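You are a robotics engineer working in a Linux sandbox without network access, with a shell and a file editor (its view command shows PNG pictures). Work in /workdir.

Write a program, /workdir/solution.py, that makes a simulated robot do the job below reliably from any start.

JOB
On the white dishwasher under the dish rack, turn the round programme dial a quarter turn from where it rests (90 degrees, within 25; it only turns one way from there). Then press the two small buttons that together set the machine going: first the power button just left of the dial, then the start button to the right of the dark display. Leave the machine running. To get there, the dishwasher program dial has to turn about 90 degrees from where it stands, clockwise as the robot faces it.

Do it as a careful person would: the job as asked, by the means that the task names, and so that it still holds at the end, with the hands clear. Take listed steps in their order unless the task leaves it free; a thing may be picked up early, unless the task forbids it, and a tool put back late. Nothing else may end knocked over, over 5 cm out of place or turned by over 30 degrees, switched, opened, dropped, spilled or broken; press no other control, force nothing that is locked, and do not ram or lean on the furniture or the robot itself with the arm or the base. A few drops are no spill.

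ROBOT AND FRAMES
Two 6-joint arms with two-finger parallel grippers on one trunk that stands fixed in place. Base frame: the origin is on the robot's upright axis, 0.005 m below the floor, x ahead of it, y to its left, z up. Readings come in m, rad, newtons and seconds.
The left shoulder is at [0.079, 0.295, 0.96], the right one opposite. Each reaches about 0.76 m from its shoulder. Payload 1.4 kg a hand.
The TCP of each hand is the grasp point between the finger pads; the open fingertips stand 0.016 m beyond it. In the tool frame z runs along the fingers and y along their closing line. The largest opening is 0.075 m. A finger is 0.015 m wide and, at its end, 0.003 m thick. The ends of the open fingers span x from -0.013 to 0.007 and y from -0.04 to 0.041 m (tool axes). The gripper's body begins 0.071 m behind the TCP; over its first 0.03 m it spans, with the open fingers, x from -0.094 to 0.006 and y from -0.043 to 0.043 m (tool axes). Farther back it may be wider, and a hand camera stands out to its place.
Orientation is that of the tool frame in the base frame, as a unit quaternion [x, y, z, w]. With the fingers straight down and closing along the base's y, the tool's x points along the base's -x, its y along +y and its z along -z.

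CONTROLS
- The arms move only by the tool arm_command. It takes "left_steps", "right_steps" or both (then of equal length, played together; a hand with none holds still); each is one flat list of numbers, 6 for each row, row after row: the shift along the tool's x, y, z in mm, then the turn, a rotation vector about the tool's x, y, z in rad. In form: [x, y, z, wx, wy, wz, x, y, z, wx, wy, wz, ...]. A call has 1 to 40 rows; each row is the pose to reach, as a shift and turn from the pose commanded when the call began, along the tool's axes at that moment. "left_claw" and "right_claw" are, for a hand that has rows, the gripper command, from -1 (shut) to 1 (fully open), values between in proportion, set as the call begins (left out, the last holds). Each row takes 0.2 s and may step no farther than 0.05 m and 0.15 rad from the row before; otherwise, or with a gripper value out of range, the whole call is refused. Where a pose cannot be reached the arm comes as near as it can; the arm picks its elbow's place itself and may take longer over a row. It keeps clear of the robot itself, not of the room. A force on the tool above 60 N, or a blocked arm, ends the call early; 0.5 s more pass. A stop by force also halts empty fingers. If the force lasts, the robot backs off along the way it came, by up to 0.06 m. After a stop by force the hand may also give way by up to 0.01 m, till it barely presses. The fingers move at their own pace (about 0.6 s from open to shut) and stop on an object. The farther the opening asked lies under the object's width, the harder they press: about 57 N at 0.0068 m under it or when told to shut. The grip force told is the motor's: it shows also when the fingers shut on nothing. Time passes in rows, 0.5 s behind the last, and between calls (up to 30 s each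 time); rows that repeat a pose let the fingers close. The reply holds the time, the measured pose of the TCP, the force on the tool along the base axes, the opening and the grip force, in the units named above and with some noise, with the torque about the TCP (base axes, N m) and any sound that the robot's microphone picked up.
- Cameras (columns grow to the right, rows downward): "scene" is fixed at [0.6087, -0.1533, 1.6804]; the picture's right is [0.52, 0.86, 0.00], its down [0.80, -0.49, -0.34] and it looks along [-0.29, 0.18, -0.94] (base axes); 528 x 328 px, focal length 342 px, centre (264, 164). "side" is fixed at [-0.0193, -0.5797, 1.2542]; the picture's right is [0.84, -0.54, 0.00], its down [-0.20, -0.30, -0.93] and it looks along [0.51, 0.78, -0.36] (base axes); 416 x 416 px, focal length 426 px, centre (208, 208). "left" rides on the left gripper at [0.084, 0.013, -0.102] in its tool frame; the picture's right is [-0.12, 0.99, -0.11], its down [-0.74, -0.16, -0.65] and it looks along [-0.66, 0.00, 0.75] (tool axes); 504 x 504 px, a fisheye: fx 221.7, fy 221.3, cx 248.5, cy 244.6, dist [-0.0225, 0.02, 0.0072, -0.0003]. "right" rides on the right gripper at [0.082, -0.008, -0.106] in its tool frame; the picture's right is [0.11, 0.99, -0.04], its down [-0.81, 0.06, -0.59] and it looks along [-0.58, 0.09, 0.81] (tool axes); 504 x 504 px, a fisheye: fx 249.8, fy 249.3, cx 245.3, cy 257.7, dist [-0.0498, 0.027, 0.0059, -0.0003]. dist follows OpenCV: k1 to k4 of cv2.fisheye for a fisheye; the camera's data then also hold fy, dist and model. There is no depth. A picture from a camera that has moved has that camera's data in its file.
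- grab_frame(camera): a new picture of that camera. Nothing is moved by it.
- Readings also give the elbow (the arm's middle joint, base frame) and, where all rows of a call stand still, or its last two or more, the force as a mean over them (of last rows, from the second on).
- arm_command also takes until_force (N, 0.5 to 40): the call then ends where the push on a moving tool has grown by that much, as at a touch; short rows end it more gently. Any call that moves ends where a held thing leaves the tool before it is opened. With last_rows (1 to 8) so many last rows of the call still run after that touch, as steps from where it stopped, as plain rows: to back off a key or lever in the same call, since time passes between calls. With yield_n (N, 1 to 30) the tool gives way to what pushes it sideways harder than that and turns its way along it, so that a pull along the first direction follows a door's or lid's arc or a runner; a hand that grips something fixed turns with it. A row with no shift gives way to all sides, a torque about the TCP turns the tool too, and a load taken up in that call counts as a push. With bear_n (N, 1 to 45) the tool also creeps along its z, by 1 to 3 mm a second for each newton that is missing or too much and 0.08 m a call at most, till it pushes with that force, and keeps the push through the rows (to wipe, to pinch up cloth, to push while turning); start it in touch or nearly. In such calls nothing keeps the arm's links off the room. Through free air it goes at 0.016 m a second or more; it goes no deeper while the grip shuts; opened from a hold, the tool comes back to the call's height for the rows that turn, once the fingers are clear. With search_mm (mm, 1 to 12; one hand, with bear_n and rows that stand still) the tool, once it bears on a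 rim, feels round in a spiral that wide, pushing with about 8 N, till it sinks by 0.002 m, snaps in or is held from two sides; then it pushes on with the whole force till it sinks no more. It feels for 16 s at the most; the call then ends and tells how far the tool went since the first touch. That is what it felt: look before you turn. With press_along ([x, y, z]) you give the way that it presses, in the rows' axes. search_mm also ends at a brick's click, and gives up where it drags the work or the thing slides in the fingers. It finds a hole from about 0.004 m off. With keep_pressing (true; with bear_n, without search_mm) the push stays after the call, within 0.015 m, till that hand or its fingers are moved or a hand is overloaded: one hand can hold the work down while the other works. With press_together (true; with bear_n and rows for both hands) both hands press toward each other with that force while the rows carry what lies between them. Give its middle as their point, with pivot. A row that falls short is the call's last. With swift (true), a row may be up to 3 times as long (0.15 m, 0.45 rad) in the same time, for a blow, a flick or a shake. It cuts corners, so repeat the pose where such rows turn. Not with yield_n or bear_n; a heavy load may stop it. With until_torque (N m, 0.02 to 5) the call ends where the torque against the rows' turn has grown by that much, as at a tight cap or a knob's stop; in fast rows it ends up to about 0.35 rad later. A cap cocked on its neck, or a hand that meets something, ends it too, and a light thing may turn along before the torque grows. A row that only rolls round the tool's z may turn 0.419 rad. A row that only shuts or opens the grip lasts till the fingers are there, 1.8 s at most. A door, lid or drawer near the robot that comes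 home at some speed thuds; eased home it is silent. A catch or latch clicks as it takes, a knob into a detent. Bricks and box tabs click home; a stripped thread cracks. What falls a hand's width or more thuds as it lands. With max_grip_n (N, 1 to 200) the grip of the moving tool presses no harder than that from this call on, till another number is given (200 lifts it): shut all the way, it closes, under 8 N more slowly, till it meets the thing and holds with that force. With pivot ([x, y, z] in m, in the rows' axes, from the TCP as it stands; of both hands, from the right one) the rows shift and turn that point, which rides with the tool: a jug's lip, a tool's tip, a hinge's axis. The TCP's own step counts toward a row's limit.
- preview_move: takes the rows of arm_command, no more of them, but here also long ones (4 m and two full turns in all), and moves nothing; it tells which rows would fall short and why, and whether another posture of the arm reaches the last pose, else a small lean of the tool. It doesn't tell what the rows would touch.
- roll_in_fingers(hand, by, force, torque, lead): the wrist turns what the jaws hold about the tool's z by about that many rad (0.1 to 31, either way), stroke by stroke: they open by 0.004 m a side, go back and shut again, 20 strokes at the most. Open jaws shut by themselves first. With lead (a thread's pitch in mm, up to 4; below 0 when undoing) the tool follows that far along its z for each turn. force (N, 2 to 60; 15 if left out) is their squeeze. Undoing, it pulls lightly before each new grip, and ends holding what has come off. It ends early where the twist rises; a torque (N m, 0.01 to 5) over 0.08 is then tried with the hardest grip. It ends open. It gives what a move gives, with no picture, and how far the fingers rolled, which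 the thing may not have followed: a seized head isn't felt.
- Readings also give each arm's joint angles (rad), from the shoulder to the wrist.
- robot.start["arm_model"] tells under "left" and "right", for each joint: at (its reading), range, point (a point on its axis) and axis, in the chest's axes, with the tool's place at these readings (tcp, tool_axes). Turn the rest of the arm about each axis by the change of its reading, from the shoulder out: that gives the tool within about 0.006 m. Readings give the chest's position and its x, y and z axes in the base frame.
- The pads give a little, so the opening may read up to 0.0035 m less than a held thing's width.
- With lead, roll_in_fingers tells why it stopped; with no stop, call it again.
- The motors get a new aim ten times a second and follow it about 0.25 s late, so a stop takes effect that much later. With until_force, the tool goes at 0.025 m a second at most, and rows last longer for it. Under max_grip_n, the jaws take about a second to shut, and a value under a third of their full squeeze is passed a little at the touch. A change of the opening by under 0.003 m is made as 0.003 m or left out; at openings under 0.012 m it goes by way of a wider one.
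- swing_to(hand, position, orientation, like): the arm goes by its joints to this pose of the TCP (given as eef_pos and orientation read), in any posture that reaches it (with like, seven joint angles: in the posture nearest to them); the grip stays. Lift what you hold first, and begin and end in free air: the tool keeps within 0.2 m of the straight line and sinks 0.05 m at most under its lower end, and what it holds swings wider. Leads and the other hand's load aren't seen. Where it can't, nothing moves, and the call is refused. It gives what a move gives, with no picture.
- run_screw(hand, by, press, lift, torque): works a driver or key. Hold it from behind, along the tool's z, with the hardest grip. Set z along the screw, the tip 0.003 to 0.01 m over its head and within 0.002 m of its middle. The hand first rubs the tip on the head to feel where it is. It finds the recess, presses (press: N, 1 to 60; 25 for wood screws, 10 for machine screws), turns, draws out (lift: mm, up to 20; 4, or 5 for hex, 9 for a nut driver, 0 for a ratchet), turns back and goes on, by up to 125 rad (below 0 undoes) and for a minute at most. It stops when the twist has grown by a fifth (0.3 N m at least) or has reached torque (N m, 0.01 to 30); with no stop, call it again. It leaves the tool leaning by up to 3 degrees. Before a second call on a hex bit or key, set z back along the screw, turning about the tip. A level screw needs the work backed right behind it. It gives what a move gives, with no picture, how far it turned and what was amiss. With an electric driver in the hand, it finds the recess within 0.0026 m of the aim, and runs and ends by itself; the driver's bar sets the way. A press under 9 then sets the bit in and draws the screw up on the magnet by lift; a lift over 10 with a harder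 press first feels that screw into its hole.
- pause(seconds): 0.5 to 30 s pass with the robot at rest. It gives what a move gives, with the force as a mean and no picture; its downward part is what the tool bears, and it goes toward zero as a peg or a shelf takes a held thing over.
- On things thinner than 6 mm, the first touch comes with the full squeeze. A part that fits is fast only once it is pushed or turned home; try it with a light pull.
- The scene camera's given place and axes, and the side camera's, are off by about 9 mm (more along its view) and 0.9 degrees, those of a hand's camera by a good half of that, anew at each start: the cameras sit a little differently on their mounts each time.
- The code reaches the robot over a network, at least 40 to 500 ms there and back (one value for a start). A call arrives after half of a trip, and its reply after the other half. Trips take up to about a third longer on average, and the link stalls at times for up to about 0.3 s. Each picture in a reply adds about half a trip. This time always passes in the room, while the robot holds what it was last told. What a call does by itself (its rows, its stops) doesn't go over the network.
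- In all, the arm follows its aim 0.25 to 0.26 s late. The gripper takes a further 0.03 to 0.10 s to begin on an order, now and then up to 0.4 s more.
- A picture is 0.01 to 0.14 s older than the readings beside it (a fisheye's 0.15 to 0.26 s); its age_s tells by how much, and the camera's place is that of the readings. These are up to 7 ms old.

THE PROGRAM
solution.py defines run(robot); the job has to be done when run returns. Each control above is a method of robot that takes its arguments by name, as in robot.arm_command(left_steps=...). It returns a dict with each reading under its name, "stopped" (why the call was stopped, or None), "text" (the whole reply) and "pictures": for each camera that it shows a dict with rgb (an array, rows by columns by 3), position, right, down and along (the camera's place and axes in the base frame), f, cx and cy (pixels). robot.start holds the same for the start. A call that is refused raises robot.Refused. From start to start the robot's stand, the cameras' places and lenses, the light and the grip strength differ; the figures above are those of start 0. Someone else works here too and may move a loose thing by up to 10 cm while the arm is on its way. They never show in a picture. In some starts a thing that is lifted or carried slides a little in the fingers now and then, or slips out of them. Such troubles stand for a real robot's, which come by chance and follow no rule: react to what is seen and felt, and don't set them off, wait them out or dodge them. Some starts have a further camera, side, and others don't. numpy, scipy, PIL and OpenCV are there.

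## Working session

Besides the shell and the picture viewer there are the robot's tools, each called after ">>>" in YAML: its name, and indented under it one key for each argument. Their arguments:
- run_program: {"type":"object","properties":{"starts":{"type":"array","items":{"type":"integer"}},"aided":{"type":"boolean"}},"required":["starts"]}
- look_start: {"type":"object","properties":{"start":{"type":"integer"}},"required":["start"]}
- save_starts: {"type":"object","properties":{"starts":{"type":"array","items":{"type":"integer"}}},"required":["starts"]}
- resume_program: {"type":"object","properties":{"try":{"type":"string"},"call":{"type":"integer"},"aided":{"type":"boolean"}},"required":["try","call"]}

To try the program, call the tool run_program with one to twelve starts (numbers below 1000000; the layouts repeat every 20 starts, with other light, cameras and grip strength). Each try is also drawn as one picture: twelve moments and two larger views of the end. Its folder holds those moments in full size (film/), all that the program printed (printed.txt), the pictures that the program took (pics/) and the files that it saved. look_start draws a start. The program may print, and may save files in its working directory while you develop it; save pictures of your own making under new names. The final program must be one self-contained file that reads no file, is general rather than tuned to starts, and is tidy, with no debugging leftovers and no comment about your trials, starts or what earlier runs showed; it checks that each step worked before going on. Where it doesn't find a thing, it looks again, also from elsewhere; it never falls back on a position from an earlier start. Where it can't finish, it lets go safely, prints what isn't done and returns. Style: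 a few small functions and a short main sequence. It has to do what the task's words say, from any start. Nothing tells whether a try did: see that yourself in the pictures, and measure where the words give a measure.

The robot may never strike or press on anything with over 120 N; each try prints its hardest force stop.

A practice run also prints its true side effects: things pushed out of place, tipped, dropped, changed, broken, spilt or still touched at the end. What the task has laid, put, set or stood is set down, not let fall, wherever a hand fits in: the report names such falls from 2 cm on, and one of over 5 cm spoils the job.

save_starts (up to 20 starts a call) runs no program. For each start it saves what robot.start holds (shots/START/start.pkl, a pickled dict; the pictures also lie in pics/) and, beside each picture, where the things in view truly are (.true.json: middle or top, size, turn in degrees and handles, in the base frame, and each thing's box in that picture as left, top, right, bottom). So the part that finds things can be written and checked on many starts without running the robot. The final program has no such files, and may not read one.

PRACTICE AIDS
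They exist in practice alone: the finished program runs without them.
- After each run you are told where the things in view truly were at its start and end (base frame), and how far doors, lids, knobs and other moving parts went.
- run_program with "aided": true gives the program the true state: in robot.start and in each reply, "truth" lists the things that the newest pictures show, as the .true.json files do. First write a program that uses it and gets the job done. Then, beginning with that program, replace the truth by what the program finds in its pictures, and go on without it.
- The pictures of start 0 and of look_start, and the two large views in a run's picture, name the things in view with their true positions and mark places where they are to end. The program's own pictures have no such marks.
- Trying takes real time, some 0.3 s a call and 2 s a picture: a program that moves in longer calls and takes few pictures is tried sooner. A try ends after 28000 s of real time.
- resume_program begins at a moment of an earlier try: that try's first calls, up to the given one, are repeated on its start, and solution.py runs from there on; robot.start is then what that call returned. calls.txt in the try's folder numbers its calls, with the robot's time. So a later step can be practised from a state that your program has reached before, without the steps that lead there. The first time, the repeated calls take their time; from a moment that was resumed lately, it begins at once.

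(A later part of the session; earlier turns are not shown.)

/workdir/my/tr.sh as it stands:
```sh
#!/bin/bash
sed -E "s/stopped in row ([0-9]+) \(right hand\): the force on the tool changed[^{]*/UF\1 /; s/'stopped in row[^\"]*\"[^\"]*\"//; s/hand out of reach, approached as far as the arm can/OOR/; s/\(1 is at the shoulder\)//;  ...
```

```bash
cd /workdir && for s in 6 9 64; do echo == $s; my/tr.sh runs/012_start$s | grep -E "plan_press" | cut -c1-70; my/tr.sh runs/012_start$s | grep creep | grep -B3 -A3 heard| sed -E 's/press\///; s/ w 0.0 j//' | cut -c1-120; done; echo; my/tr.sh runs/012_start18 | grep creep | tail -18 | sed -E 's/press\///; s/ w 0.0 j//' | cut -c1-120
```

```text
== 6
 == plan_press (array([-0.0607, -0.0042, 0.004 ]), np.float64(0.4935))
 == plan_press (array([ 0.2796, -0.0044, 0.004 ]), np.float64(0.5633))
 == plan_press (array([0.2786, 0.0026, 0.004 ]), np.float64(0.6037))
 == plan_press (array([ 0.2796, -0.0044, 0.004 ]), np.float64(0.5633))
 61.2 creep cmd [-0. 0.9 -1. ] err [-0.1 -0.9 0.9] at [-63.9 -5.9 6.4] F [ 1. 4.2 10.9] [ 1.48 -0.74] 
 62.1 creep cmd [ 0.1 0.9 -1. ] err [-0.5 -1.1 0.8] at [-64.3 -6.1 6.1] F [ 0.4 5.7 11.2] [ 1.48 -0.74] 
 63.0 creep cmd [ 0.3 1. -1. ] err [ 0.4 -0.8 0.5] at [-63.6 -5.9 5.6] F [ 1.8 4.7 13.7] [ 1.48 -0.74] 
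 63.9 creep cmd [-0.1 0.9 -1. ] err [ 0.2 -1. 0.6] at [-63.5 -6. 5.1] F [ 0.6 5.6 14.5] [ 1.47 -0.74] {'heard': 'click'}
 83.2 creep cmd [-0.1 -0.5 -1.3] err [ 0.2 -0.1 0.1] at [294.1 -4.4 11.4] F [-5.8 3.2 9.6] [ 0.95 -0.47] 
 84.1 creep cmd [-0.2 -0.1 -1.3] err [ 0.6 -0.4 0.4] at [294.5 -4.9 10.5] F [-5.1 3.4 10.7] [ 0.94 -0.47] 
 85.0 creep cmd [-0.4 0.2 -1.3] err [ 0.4 -0.5 -0.7] at [294.5 -5.3 8.5] F [-2.9 3.4 7.2] [ 0.92 -0.46] 
--
 86.8 creep cmd [ 0.4 0.2 -1.3] err [-0.4 -1. 0.4] at [293.2 -5.8 6.8] F [-7.2 3.8 13.9] [ 0.91 -0.45] 
 87.7 creep cmd [ 0.4 0.7 -1.3] err [-0.4 -0.5 0.7] at [293.1 -5.7 6.2] F [-6.4 4.6 12.1] [ 0.89 -0.43] 
 88.7 creep cmd [ 0.4 0.6 -1.3] err [-0.3 -0.5 0.8] at [293.3 -5.6 5.7] F [-7.2 4.8 16. ] [ 0.89 -0.43] 
 89.6 creep cmd [ 0.3 0.6 -1.3] err [-0.4 -1.2 0.5] at [293.2 -6.1 4.9] F [-11.8 7.8 23.6] [ 0.88 -0.43] {'heard': 'clic
== 9
 == plan_press (array([-0.0607, -0.0048, 0.004 ]), np.float64(0.4835))
 == plan_press (array([ 0.2791, -0.0035, 0.004 ]), np.float64(0.5589))
 == plan_press (array([0.278 , 0.0035, 0.004 ]), np.float64(0.5658))
 == plan_press (array([ 0.2791, -0.0035, 0.004 ]), np.float64(0.5589))
 57.8 creep cmd [ 0.6 0. -1.1] err [-0.4 0.2 0.7] at [-64.2 -4.9 8.2] F [1.4 2.9 4.6] [ 1.58 -0.91] 
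 58.7 creep cmd [ 0.5 -0.1 -1.1] err [ 0.9 0.4 -0.3] at [-62.8 -4.5 6.9] F [-0.1 1.7 2.7] [ 1.57 -0.9 ] 
 59.8 creep cmd [-0.3 -0.3 -1.1] err [ 0.1 -0. 0.4] at [-63. -4.8 6.2] F [0.9 4.9 7.3] [ 1.57 -0.9 ] 
 60.7 creep cmd [-0.2 -0.1 -1.1] err [0.5 0.4 0.3] at [-62.8 -4.6 5.4] F [0.3 4.6 7.8] [ 1.57 -0.9 ] {'heard': 'click'}
 61.7 creep cmd [-0.4 -0.3 -1.1] err [ 1.1 -0.3 0.3] at [-62. -5.2 4.6] F [ 1. 6.7 14. ] [ 1.56 -0.89] 
 62.7 creep cmd [-0.8 0.1 -1.1] err [-0.3 0.2 0.5] at [-63.1 -4.9 4. ] F [-0.1 4.2 8.7] [ 1.55 -0.89] 
 63.6 creep cmd [-0.2 -0.1 -1.1] err [ 0. -0.2 1.1] at [-63.2 -5.2 4. ] F [ 1.4 7.5 15.3] [ 1.55 -0.89] 
--
 85.5 creep cmd [-0. -0.2 -1.3] err [-0.6 -0.7 0.1] at [291. -4.3 6.6] F [-3.9 2.9 6.6] [ 1. -0.6] 
 86.4 creep cmd [ 0.3 0.4 -1.3] err [ 0.3 -0.1 -0.1] at [291.6 -4. 5.2] F [-7.8 6.9 15.6] [ 0.99 -0.59] 
 87.4 creep cmd [-0. 0.2 -1.3] err [-0. -0. 0.4] at [291.6 -3.8 4.3] F [-5.5 6.1 10.2] [ 0.98 -0.59] 
 88.4 creep cmd [-0. 0.1 -1.3] err [-0.1 -0.1 0.7] at [291.5 -3.8 3.8] F [-5.2 4.4 12.1] [ 0.98 -0.58] {'heard': 'click'
 89.4 creep cmd [ 0. 0.1 -1.3] err [ 0. -0.5 1.1] at [291.6 -4.2 3.6] F [-8. 7.8 17.3] [ 0.97 -0.58] 
== 64
 == plan_press (array([-0.0604, -0.0048, 0.004 ]), np.float64(0.5324))
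 == plan_press (array([0.2792, 0.0035, 0.004 ]), np.float64(0.5787))
 == plan_press (array([0.2781, 0.0035, 0.004 ]), np.float64(0.6097))
 == plan_press (array([0.2792, 0.0035, 0.004 ]), np.float64(0.5787))
 51.9 creep cmd [-0.4 0.3 -1.1] err [0. 0.7 0.2] at [-58. -4.2 7.7] F [0.2 4.4 4.5] [ 1.2 -0.85] 
 52.7 creep cmd [-0.1 -0.3 -1.1] err [ 0.2 -0.2 -0. ] at [-57.9 -4.7 6.5] F [ 1.4 5.9 10. ] [ 1.19 -0.84] 
 53.5 creep cmd [-0.2 0. -1.1] err [ 0. -0.2 0.3] at [-58. -4.8 5.7] F [0.6 5.7 8.7] [ 1.19 -0.84] 
 54.3 creep cmd [-0.1 0.1 -1.1] err [-0.3 -0.2 -0.2] at [-58.4 -4.9 4.4] F [-0.4 5.4 11.6] [ 1.18 -0.83] {'heard': 'clic
 55.2 creep cmd [ 0.1 0.1 -1.1] err [-1. 0.3 0.5] at [-59.3 -4.5 3.7] F [ 1.2 8. 15.4] [ 1.17 -0.83] 
 70.5 creep cmd [ 0.5 -0.1 -1.3] err [ 0.2 -1. -0.3] at [268.9 2.4 11.8] F [-3.1 5.3 8.2] [ 0.78 -0.82] 
 71.3 creep cmd [ 0. 0.6 -1.3] err [ 0. -1.2 0.4] at [269. 1.7 10.8] F [-4. 8.4 12.8] [ 0.76 -0.8 ] 
--
 76.2 creep cmd [-0.2 -0.3 -1.3] err [-0.4 0. 0.6] at [268.7 3.7 3.7] F [-1.9 4.1 7.7] [ 0.67 -0.75] 
 77.1 creep cmd [ 0.2 -0.2 -1.3] err [-0.4 0.2 -0.5] at [268.5 3.8 2. ] F [-2.3 4.4 7.2] [ 0.65 -0.74] 
 77.9 creep cmd [ 0.3 -0.2 -1.3] err [ 0. -0.4 -0.1] at [268.8 3.1 0.5] F [-5.5 10.2 16.3] [ 0.62 -0.73] 
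 78.7 creep cmd [ 0.1 0.2 -1.3] err [ 0.4 -0. 0.2] at [269.3 3.2 -0.6] F [-6.8 9.5 17.8] [ 0.59 -0.71] {'heard': 'click'

 55.6 creep cmd [-0.2 0.3 -1.1] err [0.3 0.1 0.1] at [-58. -4.2 5.8] F [1.8 4.5 9.1] [ 1.15 -0.76] {'heard': 'click'}
 56.4 creep cmd [-0.3 0.1 -1.1] err [ 0. -0.3 0.5] at [-58.3 -4.5 5.2] F [ 1.2 6.2 11. ] [ 1.14 -0.75] 
 57.2 creep cmd [-0.1 0.2 -1.1] err [ 0.1 -0.1 0.8] at [-58.3 -4.4 5. ] F [ 1.5 6.5 12.1] [ 1.14 -0.75] 
 58.1 creep cmd [-0.1 0.2 -1.1] err [ 0.1 -0.4 0.8] at [-58.3 -4.6 4.6] F [ 1.1 7.8 16.5] [ 1.14 -0.74] 
 92.3 creep cmd [ 0.3 0.3 -3. ] err [ 0.7 0.6 -0.2] at [265.2 0.7 10. ] F [ 1.9 -1. -0.1] [ 0.83 -0.52] 
 93.2 creep cmd [-0.3 -0.3 -3. ] err [ 0. -0.2 -0.8] at [265.1 0.3 6.3] F [-3.9 2.9 0.9] [ 0.83 -0.52] 
 94.0 creep cmd [-0.2 -0. -3. ] err [-0.3 -1.5 1.4] at [264.6 -1.3 4.7] F [-5.6 3.4 1.7] [ 0.83 -0.52] 
 94.8 creep cmd [ 0.1 0.9 -3. ] err [ 0.3 -1. 2.4] at [264.9 -1.4 4. ] F [-8.4 3.5 3.3] [ 0.8 -0.51] 
 95.7 creep cmd [-0.1 1. -3. ] err [ 0.4 -0.9 3. ] at [265.2 -1.3 4.1] F [-3.2 1.4 3. ] [ 0.8 -0.51] 
 96.5 creep cmd [-0.3 0.9 -3. ] err [ 1.4 -1.8 2.9] at [266.5 -2.1 4.1] F [-11. 4.8 3.1] [ 0.8 -0.51] 
 97.4 creep cmd [-1. 1.4 -3. ] err [ 1.2 -1.2 2.4] at [266.6 -1.9 3.5] F [-2.6 0.4 3.2] [ 0.8 -0.51] 
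 98.2 creep cmd [-1.1 1.3 -3. ] err [ 1. -1.4 2.5] at [266.5 -2. 3. ] F [-3.8 1.5 3.2] [ 0.81 -0.52] 
 99.1 creep cmd [-1. 1.3 -3. ] err [ 1.1 -1.1 2.6] at [266.5 -1.8 2.5] F [ 1.9 -0.2 3.8] [ 0.81 -0.52] 
100.0 creep cmd [-1. 1.2 -3. ] err [ 1. -0.8 2.4] at [266.5 -1.4 2. ] F [-1.3 -1.3 3.5] [ 0.81 -0.52] 
100.8 creep cmd [-1. 1. -3.] err [ 1.1 -1.6 2.5] at [266.5 -2.1 1.5] F [-3.4 0.8 4.8] [ 0.8 -0.51] {'heard': 'click'}
101.7 creep cmd [-1. 1.4 -3. ] err [ 0.9 -1. 2.7] at [266.4 -1.7 1.2] F [ 1.2 -0.8 4.8] [ 0.8 -0.51] 
102.7 creep cmd [-0.9 1.2 -3. ] err [ 0.6 -0.9 2.4] at [266. -1.5 0.6] F [ 5.1 -1.9 5.4] [ 0.81 -0.51] 
103.6 creep cmd [-0.7 1. -3. ] err [ 0.5 -1.1 2.8] at [265.9 -1.6 0.4] F [-0.8 -0.9 5.5] [ 0.82 -0.51] 
```

```bash
cd /workdir; cat my/sol.py; cat my/mk.sh; cat my/ed.py; cat my/dbg.py
```

```text
"""Set the dishwasher going: a quarter turn of the dial, the power button, then the start button.

The right hand does the work; the left one takes over the start button where it reaches it better. A hand's true
place may lie centimetres from its readings, so the machine's front is fitted anew to every picture of the hand's
camera, and the fingers are steered relative to that fit.
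"""
from collections import namedtuple
from itertools import chain

import numpy as np
from scipy import ndimage
from scipy.spatial.transform import Rotation

X, Y, Z = np.eye(3)

# The shape of the machine's front at scale 1: origin at the foot of the dial, x right, y up, z toward the robot.
Control = namedtuple("Control", "face radius foot_radius")
Edge = namedtuple("Edge", "middle normal length blur is_seam")  # a step's normal points to its dark side
CONTROLS = {
    "dial": Control(np.array([0.0, 0.0, 0.0228]), 0.0172, 0.0200),
    "power button": Control(np.array([-0.060, -0.006, 0.004]), 0.0075, 0.008),
    "start button": Control(np.array([0.280, -0.006, 0.004]), 0.0075, 0.008),
}
DISPLAY = np.array([0.1852, 0.0052, 0.001])
DISPLAY_HALF = np.array([0.0446, 0.0171, 0.0])
SIDES = ((-0.2547, -X), (0.3363, X))
EDGES = (
    [Edge(DISPLAY + DISPLAY_HALF * n, -n, 0.024, 0.0012, False) for n in (X, -X)]
    + [Edge(DISPLAY + DISPLAY_HALF * n + x * X, -n, 0.03, 0.0012, False) for n in (Y, -Y) for x in (-0.025, 0.025)]
    + [Edge(np.array([x, 0.0503, -0.004]), Y, 0.04, 0.0012, True) for x in np.linspace(-0.225, 0.305, 12)]
    + [Edge(np.array([x, -0.0500, 0.0]), Y, 0.04, 0.0028, True) for x in np.linspace(-0.225, 0.305, 12)]
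    + [Edge(np.array([x, y, 0.0]), n, 0.03, 0.0012, False) for x, n in SIDES for y in (-0.022, 0.022)]
    + [Edge(np.array([x, y, -0.004]), n, 0.04, 0.0012, False) for x, n in SIDES for y in (-0.14, -0.20, -0.26)]
)

# In the tool's frame: the middle of the fingers' ends, their corner that faces the camera, and the wrist.
TIP = np.array([-0.001, 0.0, 0.016])
TIP_CORNER = np.array([0.006, 0.0, 0.016])
WRIST = np.array([-0.044, 0.0, -0.17])
TIP_THICKNESS = 0.0045
EASY_REACH = 0.57  # from the shoulder to the wrist

# Places (position, yaw, pitch) close to the robot: where an idle hand waits, and from where the right one searches.
RESTS = {"left": ((0.24, 0.30, 1.08), 0.0, 1.0), "right": ((0.24, -0.20, 1.05), 0.5, 1.0)}
LOOKOUTS = (
    ((0.34, -0.04, 0.89), 0.78, 0.38),
    ((0.36, -0.06, 0.93), 0.70, 0.40),
    ((0.33, -0.01, 0.86), 0.90, 0.50),
    ((0.36, -0.08, 0.90), 0.50, 0.45),
    ((0.30, 0.00, 0.92), 1.10, 0.45),
)
# Stations (x, y, gap, yaw) before the panel at which a hand takes its measure.
APPROACHES = {
    "left": ((0.0, 0.03, 0.16, -0.6), (0.09, 0.0, 0.10, -0.6), (0.12, -0.005, 0.07, -0.6), (0.14, 0.01, 0.06, -0.6)),
    "right": ((0.06, 0.02, 0.13, 0.0), (0.03, 0.0, 0.09, 0.0), (0.02, -0.005, 0.06, 0.0), (0.04, -0.02, 0.07, 0.0)),
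}

Press = namedtuple("Press", "spot axes stretch")
QUARTER_TURN = np.pi / 2
TURN_TOLERANCE = np.radians(14)
TRIES = 4


class Unfinished(Exception):
    """A step could not be done."""


class Frame(namedtuple("Frame", "origin axes scale", defaults=[1.0])):
    def at(self, points):
        return self.origin + self.scale * points @ self.axes.T

    def local(self, points):
        return (points - self.origin) @ self.axes / self.scale


def unit(vector):
    return vector / np.linalg.norm(vector)


def rotation(vector):
    return Rotation.from_rotvec(vector).as_matrix()


def line(direction, start, stop, step):
    return np.arange(start, stop + step / 2, step)[:, None] * direction


def grid(first, second):
    """Every sum of a point from the first list and a point from the second."""
    return first[:, None] + second[None]


def upright(yaw):
    """The axes (right, up, toward the viewer) of an upright face that is looked at along this yaw."""
    return rotation(yaw * Z) @ np.c_[-Y, Z, -X]


def pointing(face_axes, pitch, yaw=0.0):
    """Tool axes that point at a face, turned left by yaw and down by pitch, with the camera underneath."""
    return face_axes @ rotation(yaw * Y) @ rotation(-pitch * X) @ np.c_[-Y, -X, -Z]


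class Hand:
    """One arm and its latest readings."""

    def __init__(self, robot, side):
        self.robot, self.side, self.reply = robot, side, robot.start
        self.shoulder = np.add(robot.start["arm_model"][side]["point"][1], robot.start["chest position"])

    def read(self, name):
        return np.array(self.reply[f"{self.side}_{name}"])

    @property
    def tool(self):
        return Frame(self.read("eef_pos"), Rotation.from_quat(self.read("orientation")).as_matrix())

    def move(self, shift=np.zeros(3), axes=None, step=0.025, rest=1, claw=None, **options):
        """Shift the TCP and turn the tool to these axes (base frame), then rest for some rows."""
        now = self.tool.axes
        turn = np.zeros(3) if axes is None else Rotation.from_matrix(now.T @ axes).as_rotvec()
        count = int(np.clip(np.ceil(max(np.linalg.norm(shift) / step, np.linalg.norm(turn) / 0.1)), 1, 40 - rest))
        shares = np.minimum(np.arange(1, count + rest + 1) / count, 1)
        options[f"{self.side}_steps"] = np.outer(shares, np.r_[1000 * shift @ now, turn]).ravel().tolist()
        if claw is not None:
            options[f"{self.side}_claw"] = claw
        self.reply = self.robot.arm_command(**options)

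    def go(self, tip, axes=None, **options):
        """Take the fingertips to this place through free air."""
        tool = self.tool
        self.move(tip - (tool.axes if axes is None else axes) @ TIP - tool.origin, axes, **options)
        if self.reply["stopped"]:
            raise Unfinished(f"the {self.side} arm was held up ({self.reply['stopped']})")

    def visit(self, position, yaw, pitch):
        self.go(np.array(position), pointing(upright(yaw), pitch), claw=1, rest=2)


class View:
    """A picture of the hand's camera, looked up by points in the base frame."""

    def __init__(self, picture, hand, mount_error):
        self.picture, self.mount_error = picture, mount_error
        self.tool, self.opening = hand.tool, float(hand.read("gripper_width"))
        self.axes = np.array([picture[name] for name in ("right", "down", "along")]).T
        self.rgb = np.asarray(picture["rgb"], dtype=np.float32)
        self.grey = self.rgb.mean(axis=2)

    @property
    def eye(self):
        return self.picture["position"] + self.tool.axes @ self.mount_error

    def sample(self, points, image):
        """The image's values at these points; NaN outside the fisheye's field."""
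        lens = self.picture
        x, y, z = np.moveaxis((points - self.eye) @ self.axes, -1, 0)
        radius = np.hypot(x, y) + 1e-12
        angle = np.arctan2(radius, z)
        spread = angle * np.polyval([*lens["dist"][::-1], 1], angle ** 2) / radius
        pixels = [lens["cy"] + lens["fy"] * spread * y, lens["cx"] + lens["f"] * spread * x]
        return np.where(angle < 1.04, ndimage.map_coordinates(image, pixels, order=1, cval=np.nan), np.nan)

    def hidden(self, points):
        """Whether the gripper, two wedges on a body, covers these points."""
        eye = self.tool.local(self.eye)
        rays = self.tool.local(points) - eye
        reach = (TIP_CORNER[0] - eye[0]) / np.minimum(rays[..., 0], -1e-6)
        aside = np.abs(eye[1] + reach * rays[..., 1])
        back = TIP_CORNER[2] - eye[2] - reach * rays[..., 2]
        finger = (back > -0.005) & (np.abs(aside - self.opening / 2) < 0.005 + 0.4 * back)
        return finger | ((back > 0.07) & (aside < 0.07))

    def shade(self, points):
        """Log brightness at these points; NaN where they can't be seen."""
        return np.where(self.hidden(points), np.nan, np.log(self.sample(points, self.grey) + 20))

    def pixel_size(self, panel, point, direction):
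        """The length on the panel, along this direction, that one pixel covers."""
        ray = point - panel.local(self.eye)
        return ray @ ray / np.sqrt(ray @ ray - (ray @ direction) ** 2) / self.picture["f"]


def find_mount_error(views):
    """How far the camera sits from its given place in the tool's frame, by where the open fingertips show."""
    view = views[-1]
    brightest = np.max([v.grey for v in views if abs(v.opening - view.opening) < 0.001], axis=0)
    matrix, wanted = [], []
    for side in (-Y, Y):
        corner = TIP_CORNER + side * (view.opening + TIP_THICKNESS) / 2
        points = corner + grid(line(Z, -0.028, 0.022, 0.0002), line(Y, -0.024, 0.024, 0.0002))
        patch = view.sample(view.tool.at(points), brightest)
        labels, _ = ndimage.label(patch < (np.percentile(patch[:25], 5) + np.median(patch)) / 2)
        finger = labels == 1 + np.argmax(np.bincount(labels[0], minlength=2)[1:])
        length = finger.any(axis=1).sum()
        if not (finger[0].any() and 10 < length < len(patch)):
            return None
        end = slice(length - 6, length)
        seen = np.r_[points[end][finger[end]].mean(axis=0)[:2], points[length - 1, 0, 2]]
        ray = unit(seen - view.tool.local(view.eye))
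        matrix.append(np.eye(3) - np.outer(ray, ray))
        wanted.append(matrix[-1] @ (corner - view.tool.local(view.picture["position"])))
    error = np.linalg.lstsq(np.vstack(matrix), np.concatenate(wanted), rcond=None)[0]
    return error if np.linalg.norm(error) < 0.03 else None


def find_edge(view, panel, edge, window):
    """How far along its normal an edge lies from its expected place: NaN if it is missing, None if out of sight."""
    pixel = view.pixel_size(panel, edge.middle, edge.normal)
    blur = max(edge.blur, 0.8 * pixel)
    across = line(edge.normal, -window - 2 * blur, window + 2 * blur, blur / 6)
    along = line(X + Y - np.abs(edge.normal), -edge.length / 2, edge.length / 2, 0.002)
    strips = view.shade(panel.at(edge.middle + grid(along, across)))
    clear = np.isfinite(strips).all(axis=1)
    if clear.mean() < 0.6 or pixel > 0.004:
        return None
    profile = strips[clear].mean(axis=0)
    if edge.is_seam:
        response = 36 * ndimage.gaussian_filter1d(profile - profile.mean(), 6, order=2)
    else:
        response = -6 * ndimage.gaussian_filter1d(np.exp(profile - profile.max()), 6, order=1)
    offset = across[np.argmax(response)] @ edge.normal
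    return offset if response.max() > 0.025 and abs(offset) < window else np.nan


def find_control(view, panel, control, window):
    """How far a round control lies from its expected place: NaN if it is missing, None if out of sight."""
    pixel = view.pixel_size(panel, control.face, X)
    if pixel > control.radius / 5:
        return None
    angles = np.linspace(0, 2 * np.pi, 36, endpoint=False)
    outward = np.outer(np.cos(angles), X) + np.outer(np.sin(angles), Y)
    shifts = grid(line(X, -window, window, 0.0006), line(Y, -window, window, 0.0006)).reshape(-1, 3)

    def contrast(centre, radius):
        outer, inner = (view.shade(panel.at(centre + grid(shifts, (radius + d) * outward))) for d in (pixel, -pixel))
        return np.sqrt(np.abs(ndimage.convolve1d(outer - inner, np.ones(3) / 3, axis=1, mode="wrap")))

    near_side = outward @ unit(panel.local(view.eye) - control.face) > 0.1
    rims = np.c_[contrast(control.face, control.radius),
                 contrast(control.face * (X + Y), control.foot_radius)[:, near_side]]
    clear = np.isfinite(rims).all(axis=0)
    if clear.mean() < 0.7:
        return None
    scores = rims[:, clear].mean(axis=1)
    shift = shifts[np.argmax(scores)]
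    distinct = scores.max() > max(0.17, 1.12 * np.median(scores)) and np.abs(shift).max() < window - 0.0005
    return shift if distinct else np.full(3, np.nan)


def measure(view, panel, window):
    """The points, normals and offsets of all edges and controls in sight."""
    marks = [(edge.middle, edge.normal, find_edge(view, panel, edge, window)) for edge in EDGES]
    for control in CONTROLS.values():
        shift = find_control(view, panel, control, min(window, control.radius / 2))
        if shift is not None:
            marks += [(control.face, normal, shift @ normal) for normal in (X, Y)]
    table = np.array([np.r_[mark] for mark in marks if mark[2] is not None]).reshape(-1, 7)
    return table[:, :3], table[:, 3:6], table[:, 6]


def adjust(view, panel, points, normals, offsets):
    """One robust, damped least-squares step of the panel's pose; also gives the errors that remain, in pixels."""
    pixels = np.array([view.pixel_size(panel, *mark) for mark in zip(points, normals)])
    rays = points - panel.local(view.eye)
    gain = normals - np.outer((normals * rays).sum(axis=1) / rays[:, 2], Z)
    centre = points.mean(axis=0)
    jacobian = np.c_[gain, np.cross(points - centre, gain)] / pixels[:, None]
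    errors = offsets / pixels
    damping = np.diag(np.repeat([0.01, 0.02], 3) ** -2.0)
    weights = np.ones(len(errors))
    for _ in range(8):
        change = np.linalg.solve((jacobian.T * weights) @ jacobian + damping, jacobian.T @ (weights * errors))
        remains = errors - jacobian @ change
        weights = 1 / (1 + remains ** 2)
    turn = rotation(change[3:])
    return Frame(panel.at(centre + change[:3] - turn @ centre), panel.axes @ turn, panel.scale), remains


def fit_panel(view, panel):
    """Refine a guess at the panel. Also gives the share of marks in sight that match, in the worse of x and y."""
    for window in (0.010, 0.010, 0.007, 0.005, 0.004):
        points, normals, offsets = measure(view, panel, window)
        found = np.isfinite(offsets)
        if found.sum() < 6:
            return 0.0, panel
        panel, remains = adjust(view, panel, points[found], normals[found], offsets[found])
    matched = np.abs(normals[found][np.abs(remains) < 2, :2]).sum(axis=0)
    return (matched / np.maximum(np.abs(normals[:, :2]).sum(axis=0), [1.5, 6])).min(), panel


def best_fit(view, guesses, least):
    """The panel as fitted from the best of these guesses, or None if none of them matches well enough."""
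    best = None
    for guess in guesses:
        share, panel = fit_panel(view, guess)
        if share > least:
            least, best = share, panel
        if share > 0.8:
            break
    return best


def guesses_by_display(view, inward):
    """Poses of the panel, roughly square to this direction, that would make a dark oblong patch its display."""
    heading = np.arctan2(inward[1], inward[0])
    points = grid(line(Y, -0.3, 0.2, 0.001), line(X, -0.45, 0.45, 0.001)) - 0.4 * Z
    for turn in (0.0, 0.12, -0.12, 0.24, -0.24):
        wall = Frame(view.eye, upright(heading + turn))
        shade = np.nan_to_num(view.shade(wall.at(points)))
        dark = (shade > 0) & (shade < ndimage.grey_closing(shade, size=(70, 3)) - 0.45)
        labels, _ = ndimage.label(ndimage.binary_fill_holes(ndimage.binary_opening(dark, np.ones((7, 7)))))
        for label, box in enumerate(ndimage.find_objects(labels), 1):
            patch = points[box][labels[box] == label]
            spreads, directions = np.linalg.eigh(np.cov(patch[:, :2].T))
< truncated lines 316-373 >
...lf.picture()
        panel = locate_panel(view, self.panel)
        if panel is None:
            return False
        viewpoint = panel.local(view.eye)
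        scale = self.panel.scale if self.panel else 1.0
        self.panel = Frame(view.eye - scale * panel.axes @ viewpoint, panel.axes, scale)
        self.viewpoints.append((view, viewpoint))
        for name, control in CONTROLS.items():
            shift = find_control(view, panel, control, 0.005)
            if shift is not None and np.isfinite(shift).all():
                self.sightings[name].append(control.face + shift)
        return True

    def calibrate(self):
        """Place the camera by the open fingertips, and size the panel by how far the camera has travelled."""
        error = find_mount_error(self.views)
        if error is not None:
            self.mount_error[:] = error
        travel = np.linalg.norm(np.std([view.eye[:2] for view, _ in self.viewpoints], axis=0))
        seen_travel = np.linalg.norm(np.std([viewpoint[::2] for _, viewpoint in self.viewpoints], axis=0))
        scale = travel / seen_travel if travel > 0.03 else self.panel.scale
        view, viewpoint = self.viewpoints[-1]
        self.panel = Frame(view.eye - scale * self.panel.axes @ viewpoint, self.panel.axes, scale)
        return error is not None and travel > 0.03 and 0.8 < scale < 1.25

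    def place(self, name):
        """The middle of a control's face on the panel."""
        return np.median([CONTROLS[name].face] + self.sightings[name], axis=0)

    def hover(self, point, gap, axes=None, **options):
        """Take the fingertips to this distance before a point of the panel."""
        self.hand.go(self.panel.at(point) + gap * self.panel.axes[:, 2], axes, **options)

    def miss(self, point):
        """The way from a point of the panel to the fingertips, in metres along the panel's axes."""
        return (self.hand.tool.at(TIP) - self.panel.at(point)) @ self.panel.axes


def find_machine(machine):
    for lookout in LOOKOUTS:
        machine.hand.visit(*lookout)
        if machine.look():
            return
    raise Unfinished("the dishwasher's panel was not found")


def take_measure(machine):
    """Calibrate the hand's camera and the panel's size on the way toward the panel."""
    for x, y, gap, yaw in APPROACHES[machine.hand.side]:
        machine.hover(np.array([x, y, 0.0]), gap, pointing(machine.panel.axes, 0.4, yaw), rest=2)
        if machine.look() and machine.calibrate() and gap < 0.08:
            return
    raise Unfinished("the panel could not be measured")


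def sight(machine, name):
    """A control's place; one that no picture has shown yet is looked for from several sides."""
    for aside in (0.0, -0.04, -0.08):
        if machine.sightings[name]:
            break
        machine.hover(CONTROLS[name].face + aside * X + 0.02 * Y, 0.07, pointing(machine.panel.axes, 0.3, -0.3))
        machine.look()
    if not machine.sightings[name]:
        raise Unfinished(f"the {name} was not seen")
    return machine.place(name)


def line_up(machine, point, axes, gaps, tolerance):
    """Close in on a point with a look after each step, from a side that keeps the joints turning one way."""
    shoulder = machine.panel.local(machine.hand.shoulder) - point
    slant = np.tan(np.arctan2(shoulder[0], shoulder[2]) / 2) * X
    for attempt in range(TRIES):
        machine.hover(point + slant * (gaps[0] - gaps[-1]), gaps[0], axes)
        seen = machine.look()
        for gap in gaps[1:]:
            machine.hover(point + slant * (gap - gaps[-1]), gap, step=0.005)
            seen = machine.look()
        if seen and np.linalg.norm(machine.miss(point)[:2]) < tolerance + 0.001 * attempt:
            return
        back_off(machine, gaps[0] + 0.03)
    raise Unfinished("the fingers could not be lined up")


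def back_off(machine, gap):
    """Draw straight back to this distance from the panel; the lift makes up for the dip as the joints reverse."""
    for lift in (0.012, 0.0):
        missing = gap - machine.miss(np.zeros(3))[2]
        if missing > 0.01:
            machine.hand.move(machine.panel.axes @ np.array([0.0, lift, missing]), step=0.015)


def read_dial(machine, pitch):
    """The pointer's angle, looked at from several sides if need be, or None if it can't be made out."""
    centre = sight(machine, "dial")
    for roll in (0.0, -0.5, 0.5):
        axes = pointing(machine.panel.axes @ rotation(-roll * Z), pitch)
        machine.hover(centre, 0.035, axes, rest=2)
        angle = pointer_angle(machine.views[-1], machine.panel, centre) if machine.look() else None
        if angle is not None:
            return angle
    return None


def twist_dial(machine, angle, pitch):
    """Grip the dial, turn it clockwise by this angle and let go. Gives how far the hand turned while holding it."""
    hand = machine.hand
    foot = machine.place("dial") * (X + Y)
    line_up(machine, foot, pointing(machine.panel.axes @ rotation(angle / 2 * Z), pitch), (0.06, 0.042, 0.028), 0.005)
    machine.hover(foot, 0.008, step=0.005)
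    hand.move(claw=-1, max_grip_n=25, rest=5)
    width = 2 * CONTROLS["dial"].foot_radius * machine.panel.scale
    inward, before = -machine.panel.axes[:, 2], hand.tool.axes
    if abs(hand.read("gripper_width") - width) < 0.01:
        hand.move(axes=rotation(angle * inward) @ before)
    held = abs(hand.read("gripper_width") - width) < 0.01
    turned = Rotation.from_matrix(hand.tool.axes @ before.T).as_rotvec() @ inward
    hand.move(claw=1, max_grip_n=200, rest=3)
    back_off(machine, 0.045)
    return turned if held else 0.0


def turn_dial(machine):
    """Turn the dial till its pointer, or failing that the hand that held it, has gone a quarter turn."""
    pitch, turned = 0.3, 0.0
    first = read_dial(machine, pitch)
    for _ in range(TRIES):
        turned += twist_dial(machine, np.clip(QUARTER_TURN - turned, -QUARTER_TURN, QUARTER_TURN), pitch)
        now = read_dial(machine, pitch)
        if first is not None and now is not None:
            turned = (now - first + QUARTER_TURN) % (2 * np.pi) - QUARTER_TURN
        if abs(turned - QUARTER_TURN) < TURN_TOLERANCE:
            return
    raise Unfinished(f"the dial has turned by {np.degrees(turned):.0f} degrees")


def plan_press(machine, hand, name):
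    """Where and how to press a button; a far one nearer to its upper rim and with the tool in line with the arm."""
    button = sight(machine, name)
    arm = unit(button - machine.panel.local(hand.shoulder))
    for effort in np.linspace(0, 1, 9):
        spot = button + (0.002 + 0.007 * effort) * Y - 0.002 * arm[0] * X
        yaw = -np.clip(np.arctan2(arm[0], -arm[2]), 0.0, 0.25 + 0.45 * effort)
        axes = pointing(machine.panel.axes, 0.25 - 0.13 * effort, yaw)
        stretch = np.linalg.norm(machine.panel.at(spot) + axes @ (WRIST - TIP) - hand.shoulder)
        if stretch < EASY_REACH:
            break
    return Press(spot, axes, stretch)


def choose_hand(machine, other, name):
    """Let the other hand take over if the button is at the end of this one's reach and easier for the other."""
    own, others = (plan_press(machine, hand, name).stretch for hand in (machine.hand, other))
    if own > max(EASY_REACH, others) + 0.003:
        machine.hand.visit(*RESTS[machine.hand.side])
        machine.use(other)
        take_measure(machine)


def creep(machine, spot, steps, force):
    """Edge toward a spot till something clicks or pushes back with this force. Tells whether it clicked."""
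    hand, panel, axes = machine.hand, machine.panel, machine.hand.tool.axes
    squareness = unit(hand.shoulder - hand.tool.origin) @ panel.axes[:, 2]
    step = min(0.001 / squareness ** 2, 0.003)  # the arm is stiff lengthwise and soft sideways
    for _ in range(steps):
        if hand.reply["stopped"] or hand.read("wrist_force") @ panel.axes[:, 2] > force:
            break
        hand.move(panel.axes @ (-0.6 * machine.miss(spot) * (X + Y) - step * Z), axes, rest=0)
        if "click" in str(hand.reply.get("heard")):
            return True
    return False


def press(machine, name):
    """Push a button home once with the shut fingertips, and draw back."""
    machine.hand.move(claw=-1)
    spot, axes, _ = plan_press(machine, machine.hand, name)
    line_up(machine, spot, axes, (0.06, 0.038, 0.022, 0.009), 0.004)
    if creep(machine, spot, 25, 30):
        creep(machine, spot, 3, 14)
    back_off(machine, 0.07)


def read_display(machine, gap):
    """The lit digits, seen with the fingers above the display so that they don't cover it."""
    yaw = APPROACHES[machine.hand.side][-1][-1] - 0.1
    for aside in (0.03, 0.08, 0.0):
        machine.hover(DISPLAY + 0.035 * Y - aside * X, gap, pointing(machine.panel.axes, 0.3, yaw), rest=2)
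        if machine.look():
            return lit_digits(machine.views[-1], machine.panel)
    raise Unfinished("the display was not seen")


def display_is_lit(machine):
    return read_display(machine, 0.08).mean() > 0.05


def display_counts_down(machine):
    """Watch from a place clear of the machine whether the digits change."""
    first = read_display(machine, 0.11)
    for _ in range(5):
        machine.hand.robot.pause(seconds=1.5)
        changed = ndimage.binary_opening(first ^ lit_digits(machine.picture(), machine.panel), np.ones((3, 3)))
        if changed.mean() > 0.01:
            return True
    return False


def press_until(machine, name, worked):
    for _ in range(TRIES):
        press(machine, name)
        if worked(machine):
            return
    raise Unfinished(f"the display did not answer the {name}")


def let_go(machine):
    """Release whatever is held and leave the panel."""
    hand = machine.hand
    try:
        if hand.read("gripper_width") > 0.005:
            hand.move(claw=1, max_grip_n=200, rest=3)
        if machine.panel:
            back_off(machine, 0.07)
    except hand.robot.Refused as refusal:
        print(f"The hand could not draw back: {refusal}")


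def run(robot):
    left, machine = Hand(robot, "left"), Machine(Hand(robot, "right"))
    to_do = ["turn the dial", "press the power button", "press the start button"]
    try:
        left.visit(*RESTS["left"])
        find_machine(machine)
        take_measure(machine)
        turn_dial(machine)
        to_do.pop(0)
        press_until(machine, "power button", display_is_lit)
        to_do.pop(0)
        choose_hand(machine, left, "start button")
        press_until(machine, "start button", display_counts_down)
    except (Unfinished, robot.Refused) as trouble:
        let_go(machine)
        print(f"Not done: {', '.join(to_do)}. Reason: {trouble}")
#!/bin/bash
cd /workdir && cat my/sol.py my/dbg.py > solution.py && python3 -c "import solution"
s=open('/workdir/my/sol.py').read()
def rep(a,b):
    global s
    assert s.count(a)==1,(s.count(a),a)
    s=s.replace(a,b)
def between(a,b,new):
    global s
    i=s.index(a);j=s.index(b,i) if b else len(s)
    s=s[:i]+new+s[j:]
def save(): open('/workdir/my/sol.py','w').write(s)


# ---------------------------------------------------------------- development wrapper
import pickle as _pk, inspect as _ins, time as _tm, traceback as _tb
np.set_printoptions(precision=4, suppress=True, linewidth=220)
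_LOG, _MOV, _TXT, _M = [], [], [], []
def _tag():
    return '/'.join(f.function for f in reversed(_ins.stack(0)[2:7]) if f.function not in ('run', '_run', 'go', 'hover', '_look', 'look', 'picture', '<module>', 'main'))
def _say(*a):
    _TXT.append(' '.join(str(x) for x in a))
_move0, _look0, _pic0, _init0, _run = Hand.move, Machine.look, Machine.picture, Machine.__init__, run
def _where(h):
    m = _M[0]
    if m.panel is None or h is not m.hand: return (h.tool.at(TIP)).round(3), h.read('wrist_force')
    return (m.miss(np.zeros(3)) * 1000).round(1), (h.read('wrist_force') @ m.panel.axes).round(1)
def _move(self, shift=np.zeros(3), axes=None, *a, **k):
    t0 = self.tool
    _move0(self, shift, axes, *a, **k)
    r = self.reply
    B = _M[0].panel.axes if _M[0].panel else np.eye(3)
    p, f = _where(self)
    _MOV.append(dict(tag=_tag(), shift=shift, r={k: v for k, v in r.items() if k != 'pictures'}))
    _say('%5.1f' % r['clock'], _tag(), 'cmd', (shift @ B * 1000).round(1), 'err', ((self.tool.origin - t0.origin - shift) @ B * 1000).round(1), 'at', p, 'F', f, 'w', float(self.read('gripper_width')),
         'j', self.read('joint angles')[[3, 4]].round(2), k.get('until_force') or '', r['stopped'] or '', {k: v for k, v in r.items() if k not in self.robot.start and 'mean' not in k and 'allow' not in k and k != 'truth'} or '')
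def _pic(self):
    v = _pic0(self)
    _LOG.append(dict(tag='%d' % len(_LOG), where=_tag(), cam=self.hand.side, pic=v.picture, read={k: x for k, x in self.hand.reply.items() if k not in ('pictures', 'truth')}))
    return v
def _look(self, *a, **k):
    t = _tm.process_time(); _SH.clear()
    ok = _look0(self, *a, **k)
    _LOG[-1]['panel'] = tuple(self.panel) if self.panel else None
    _ALL.append(max(_SH, default=0))
    _LOG[-1]['mount'] = self.mount_error.copy()
    _say('      look', len(_LOG) - 1, ok, 'sh %.2f/%d' % (max(_SH, default=0), len(_SH)), '%.1fs' % (_tm.process_time() - t), 'at', _where(self.hand)[0], 's %.3f' % (self.panel.scale if self.panel else 0), [len(s) for s in self.sightings.values()])
    return ok
def _init(self, hand, *a, **k):
    _init0(self, hand, *a, **k); _M.insert(0, self)
    _LOG.append(dict(tag='start', cam=hand.side, pic=self.views[0].picture, read={k: x for k, x in hand.reply.items() if k not in ('pictures', 'truth')}))
Hand.move, Machine.look, Machine.picture, Machine.__init__ = _move, _look, _pic, _init
_SH, _fit0, _ALL = [], fit_panel, []
def fit_panel(*a):
    o = _fit0(*a); _SH.append(o[0]); return o
def _wrap(name):
    f = globals()[name]
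    def g(*a, **k):
        out = f(*a, **k)
        _say('      ==', name, out.mean().round(4) if isinstance(out, np.ndarray) and out.ndim == 2 else (out[0], round(out[2], 4)) if isinstance(out, Press) else out)
        return out
    g.__name__ = name
    globals()[name] = g
for _n in ('pointer_angle', 'lit_digits', 'find_mount_error', 'plan_press'): _wrap(_n)
def run(robot):
    try:
        _run(robot)
    except Exception:
        print(_tb.format_exc())
    open('trace.txt', 'w').write('\n'.join(_TXT) + '\n')
    _pk.dump(_LOG, open('log.pkl', 'wb')); _pk.dump(_MOV, open('moves.pkl', 'wb'))
    print('moves', len(_MOV), 'pics', len(_LOG), 'failed looks', sum(' False ' in t and 'look' in t for t in _TXT), 'clicks', [(m['tag'].split('/')[-1], m['r']['clock']) for m in _MOV if m['r'].get('heard')],
          'maxF %.0f' % max(np.linalg.norm(m['r'].get(h + '_wrist_force', 0)) for m in _MOV for h in ('left', 'right')), 'min share %.2f' % min(_ALL), _M[0].hand.side, 'relines', sum('line_up/back_off' in t for t in _TXT), 'creeps', sum('creep' in t for t in _TXT), 'OOR', sum('out of reach' in t for t in _TXT))
```

```bash
cd /workdir; sed -n 312,378p my/sol.py; cat my/tr.sh; ls runs | tail -8
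```

```text
        for label, box in enumerate(ndimage.find_objects(labels), 1):
            patch = points[box][labels[box] == label]
            spreads, directions = np.linalg.eigh(np.cov(patch[:, :2].T))
            height, width = np.sqrt(12 * spreads)
            if 0.02 < height < 0.06 and 1.8 < width / height < 3.6:
                nearness = np.sqrt(width * height / (4 * DISPLAY_HALF[0] * DISPLAY_HALF[1]))
                axes = wall.axes @ rotation(np.arctan(directions[1, 1] / (directions[0, 1] + 1e-9)) * Z)
                yield Frame(wall.at(patch.mean(axis=0) / nearness) - axes @ DISPLAY, axes)


def guesses_around(panel):
    """Poses of the panel ever farther to the sides of this one."""
    shifts = grid(line(X, -0.02, 0.02, 0.01), line(Y, -0.024, 0.024, 0.012)).reshape(-1, 3)
    return [panel._replace(origin=panel.at(shift)) for shift in sorted(shifts, key=np.linalg.norm)[1:]]


def locate_panel(view, expected):
    if expected is None:
        return best_fit(view, guesses_by_display(view, view.tool.axes[:, 2]), 0.7)
    guesses = chain([expected], guesses_by_display(view, -expected.axes[:, 2]), guesses_around(expected))
    return best_fit(view, guesses, 0.55)


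def pointer_angle(view, panel, centre):
    """The angle of the bar on the dial's face, clockwise from straight up, or None if it doesn't stand out."""
    angles = np.radians(np.arange(0, 360, 2))
    outward = np.outer(np.sin(angles), X) + np.outer(np.cos(angles), Y)
    spokes = centre + np.linspace(0.008, 0.0135, 10)[:, None, None] * outward
    left, middle, right = (view.shade(panel.at(spokes + d * np.cross(outward, Z))) for d in (-0.002, 0, 0.002))
    ridge = np.nan_to_num(np.abs((middle - (left + right) / 2).mean(axis=0)))
    best = angles[np.argmax(ridge)]
    return best if ridge.max() > max(0.01, 1.8 * ridge[np.cos(angles - best) < 0.85].max()) else None


def lit_digits(view, panel):
    """Where the display glows red, as a mask over its window."""
    points = panel.at(DISPLAY + grid(line(Y, -0.011, 0.011, 0.0005), line(X, -0.026, 0.026, 0.0005)))
    red, green = (np.nan_to_num(view.sample(points, view.rgb[..., channel])) for channel in (0, 1))
    return (red > max(80, 0.6 * red.max())) & (red > green + 20)


class Machine:
    """What the hand's camera has shown of the dishwasher, in the frame of the hand's latest readings."""

    def __init__(self, hand):
        self.panel = None
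        self.sightings = {name: [] for name in CONTROLS}
        self.use(hand)

    def use(self, hand):
        self.hand, self.mount_error, self.viewpoints = hand, np.zeros(3), []
        self.views = [View(hand.robot.start["pictures"][hand.side], hand, self.mount_error)]

    def picture(self):
        reply = self.hand.robot.grab_frame(camera=self.hand.side)
        self.views.append(View(reply["pictures"][self.hand.side], self.hand, self.mount_error))
        return self.views[-1]

    def look(self):
        """Fit the panel to a new picture and note where its controls show. Tells whether it was found."""
        view = self.picture()
        panel = locate_panel(view, self.panel)
        if panel is None:
            return False
        viewpoint = panel.local(view.eye)
        scale = self.panel.scale if self.panel else 1.0
        self.panel = Frame(view.eye - scale * panel.axes @ viewpoint, panel.axes, scale)
#!/bin/bash
sed -E "s/stopped in row ([0-9]+) \(right hand\): the force on the tool changed[^{]*/UF\1 /; s/'stopped in row[^\"]*\"[^\"]*\"//; s/hand out of reach, approached as far as the arm can/OOR/; s/\(1 is at the shoulder\)//; s/turn_dial\///; s/press_until\///; s/ +/ /g" $1/trace.txt
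011_start38
011_start44
012_start12
012_start18
012_start52
012_start6
012_start64
012_start9
```

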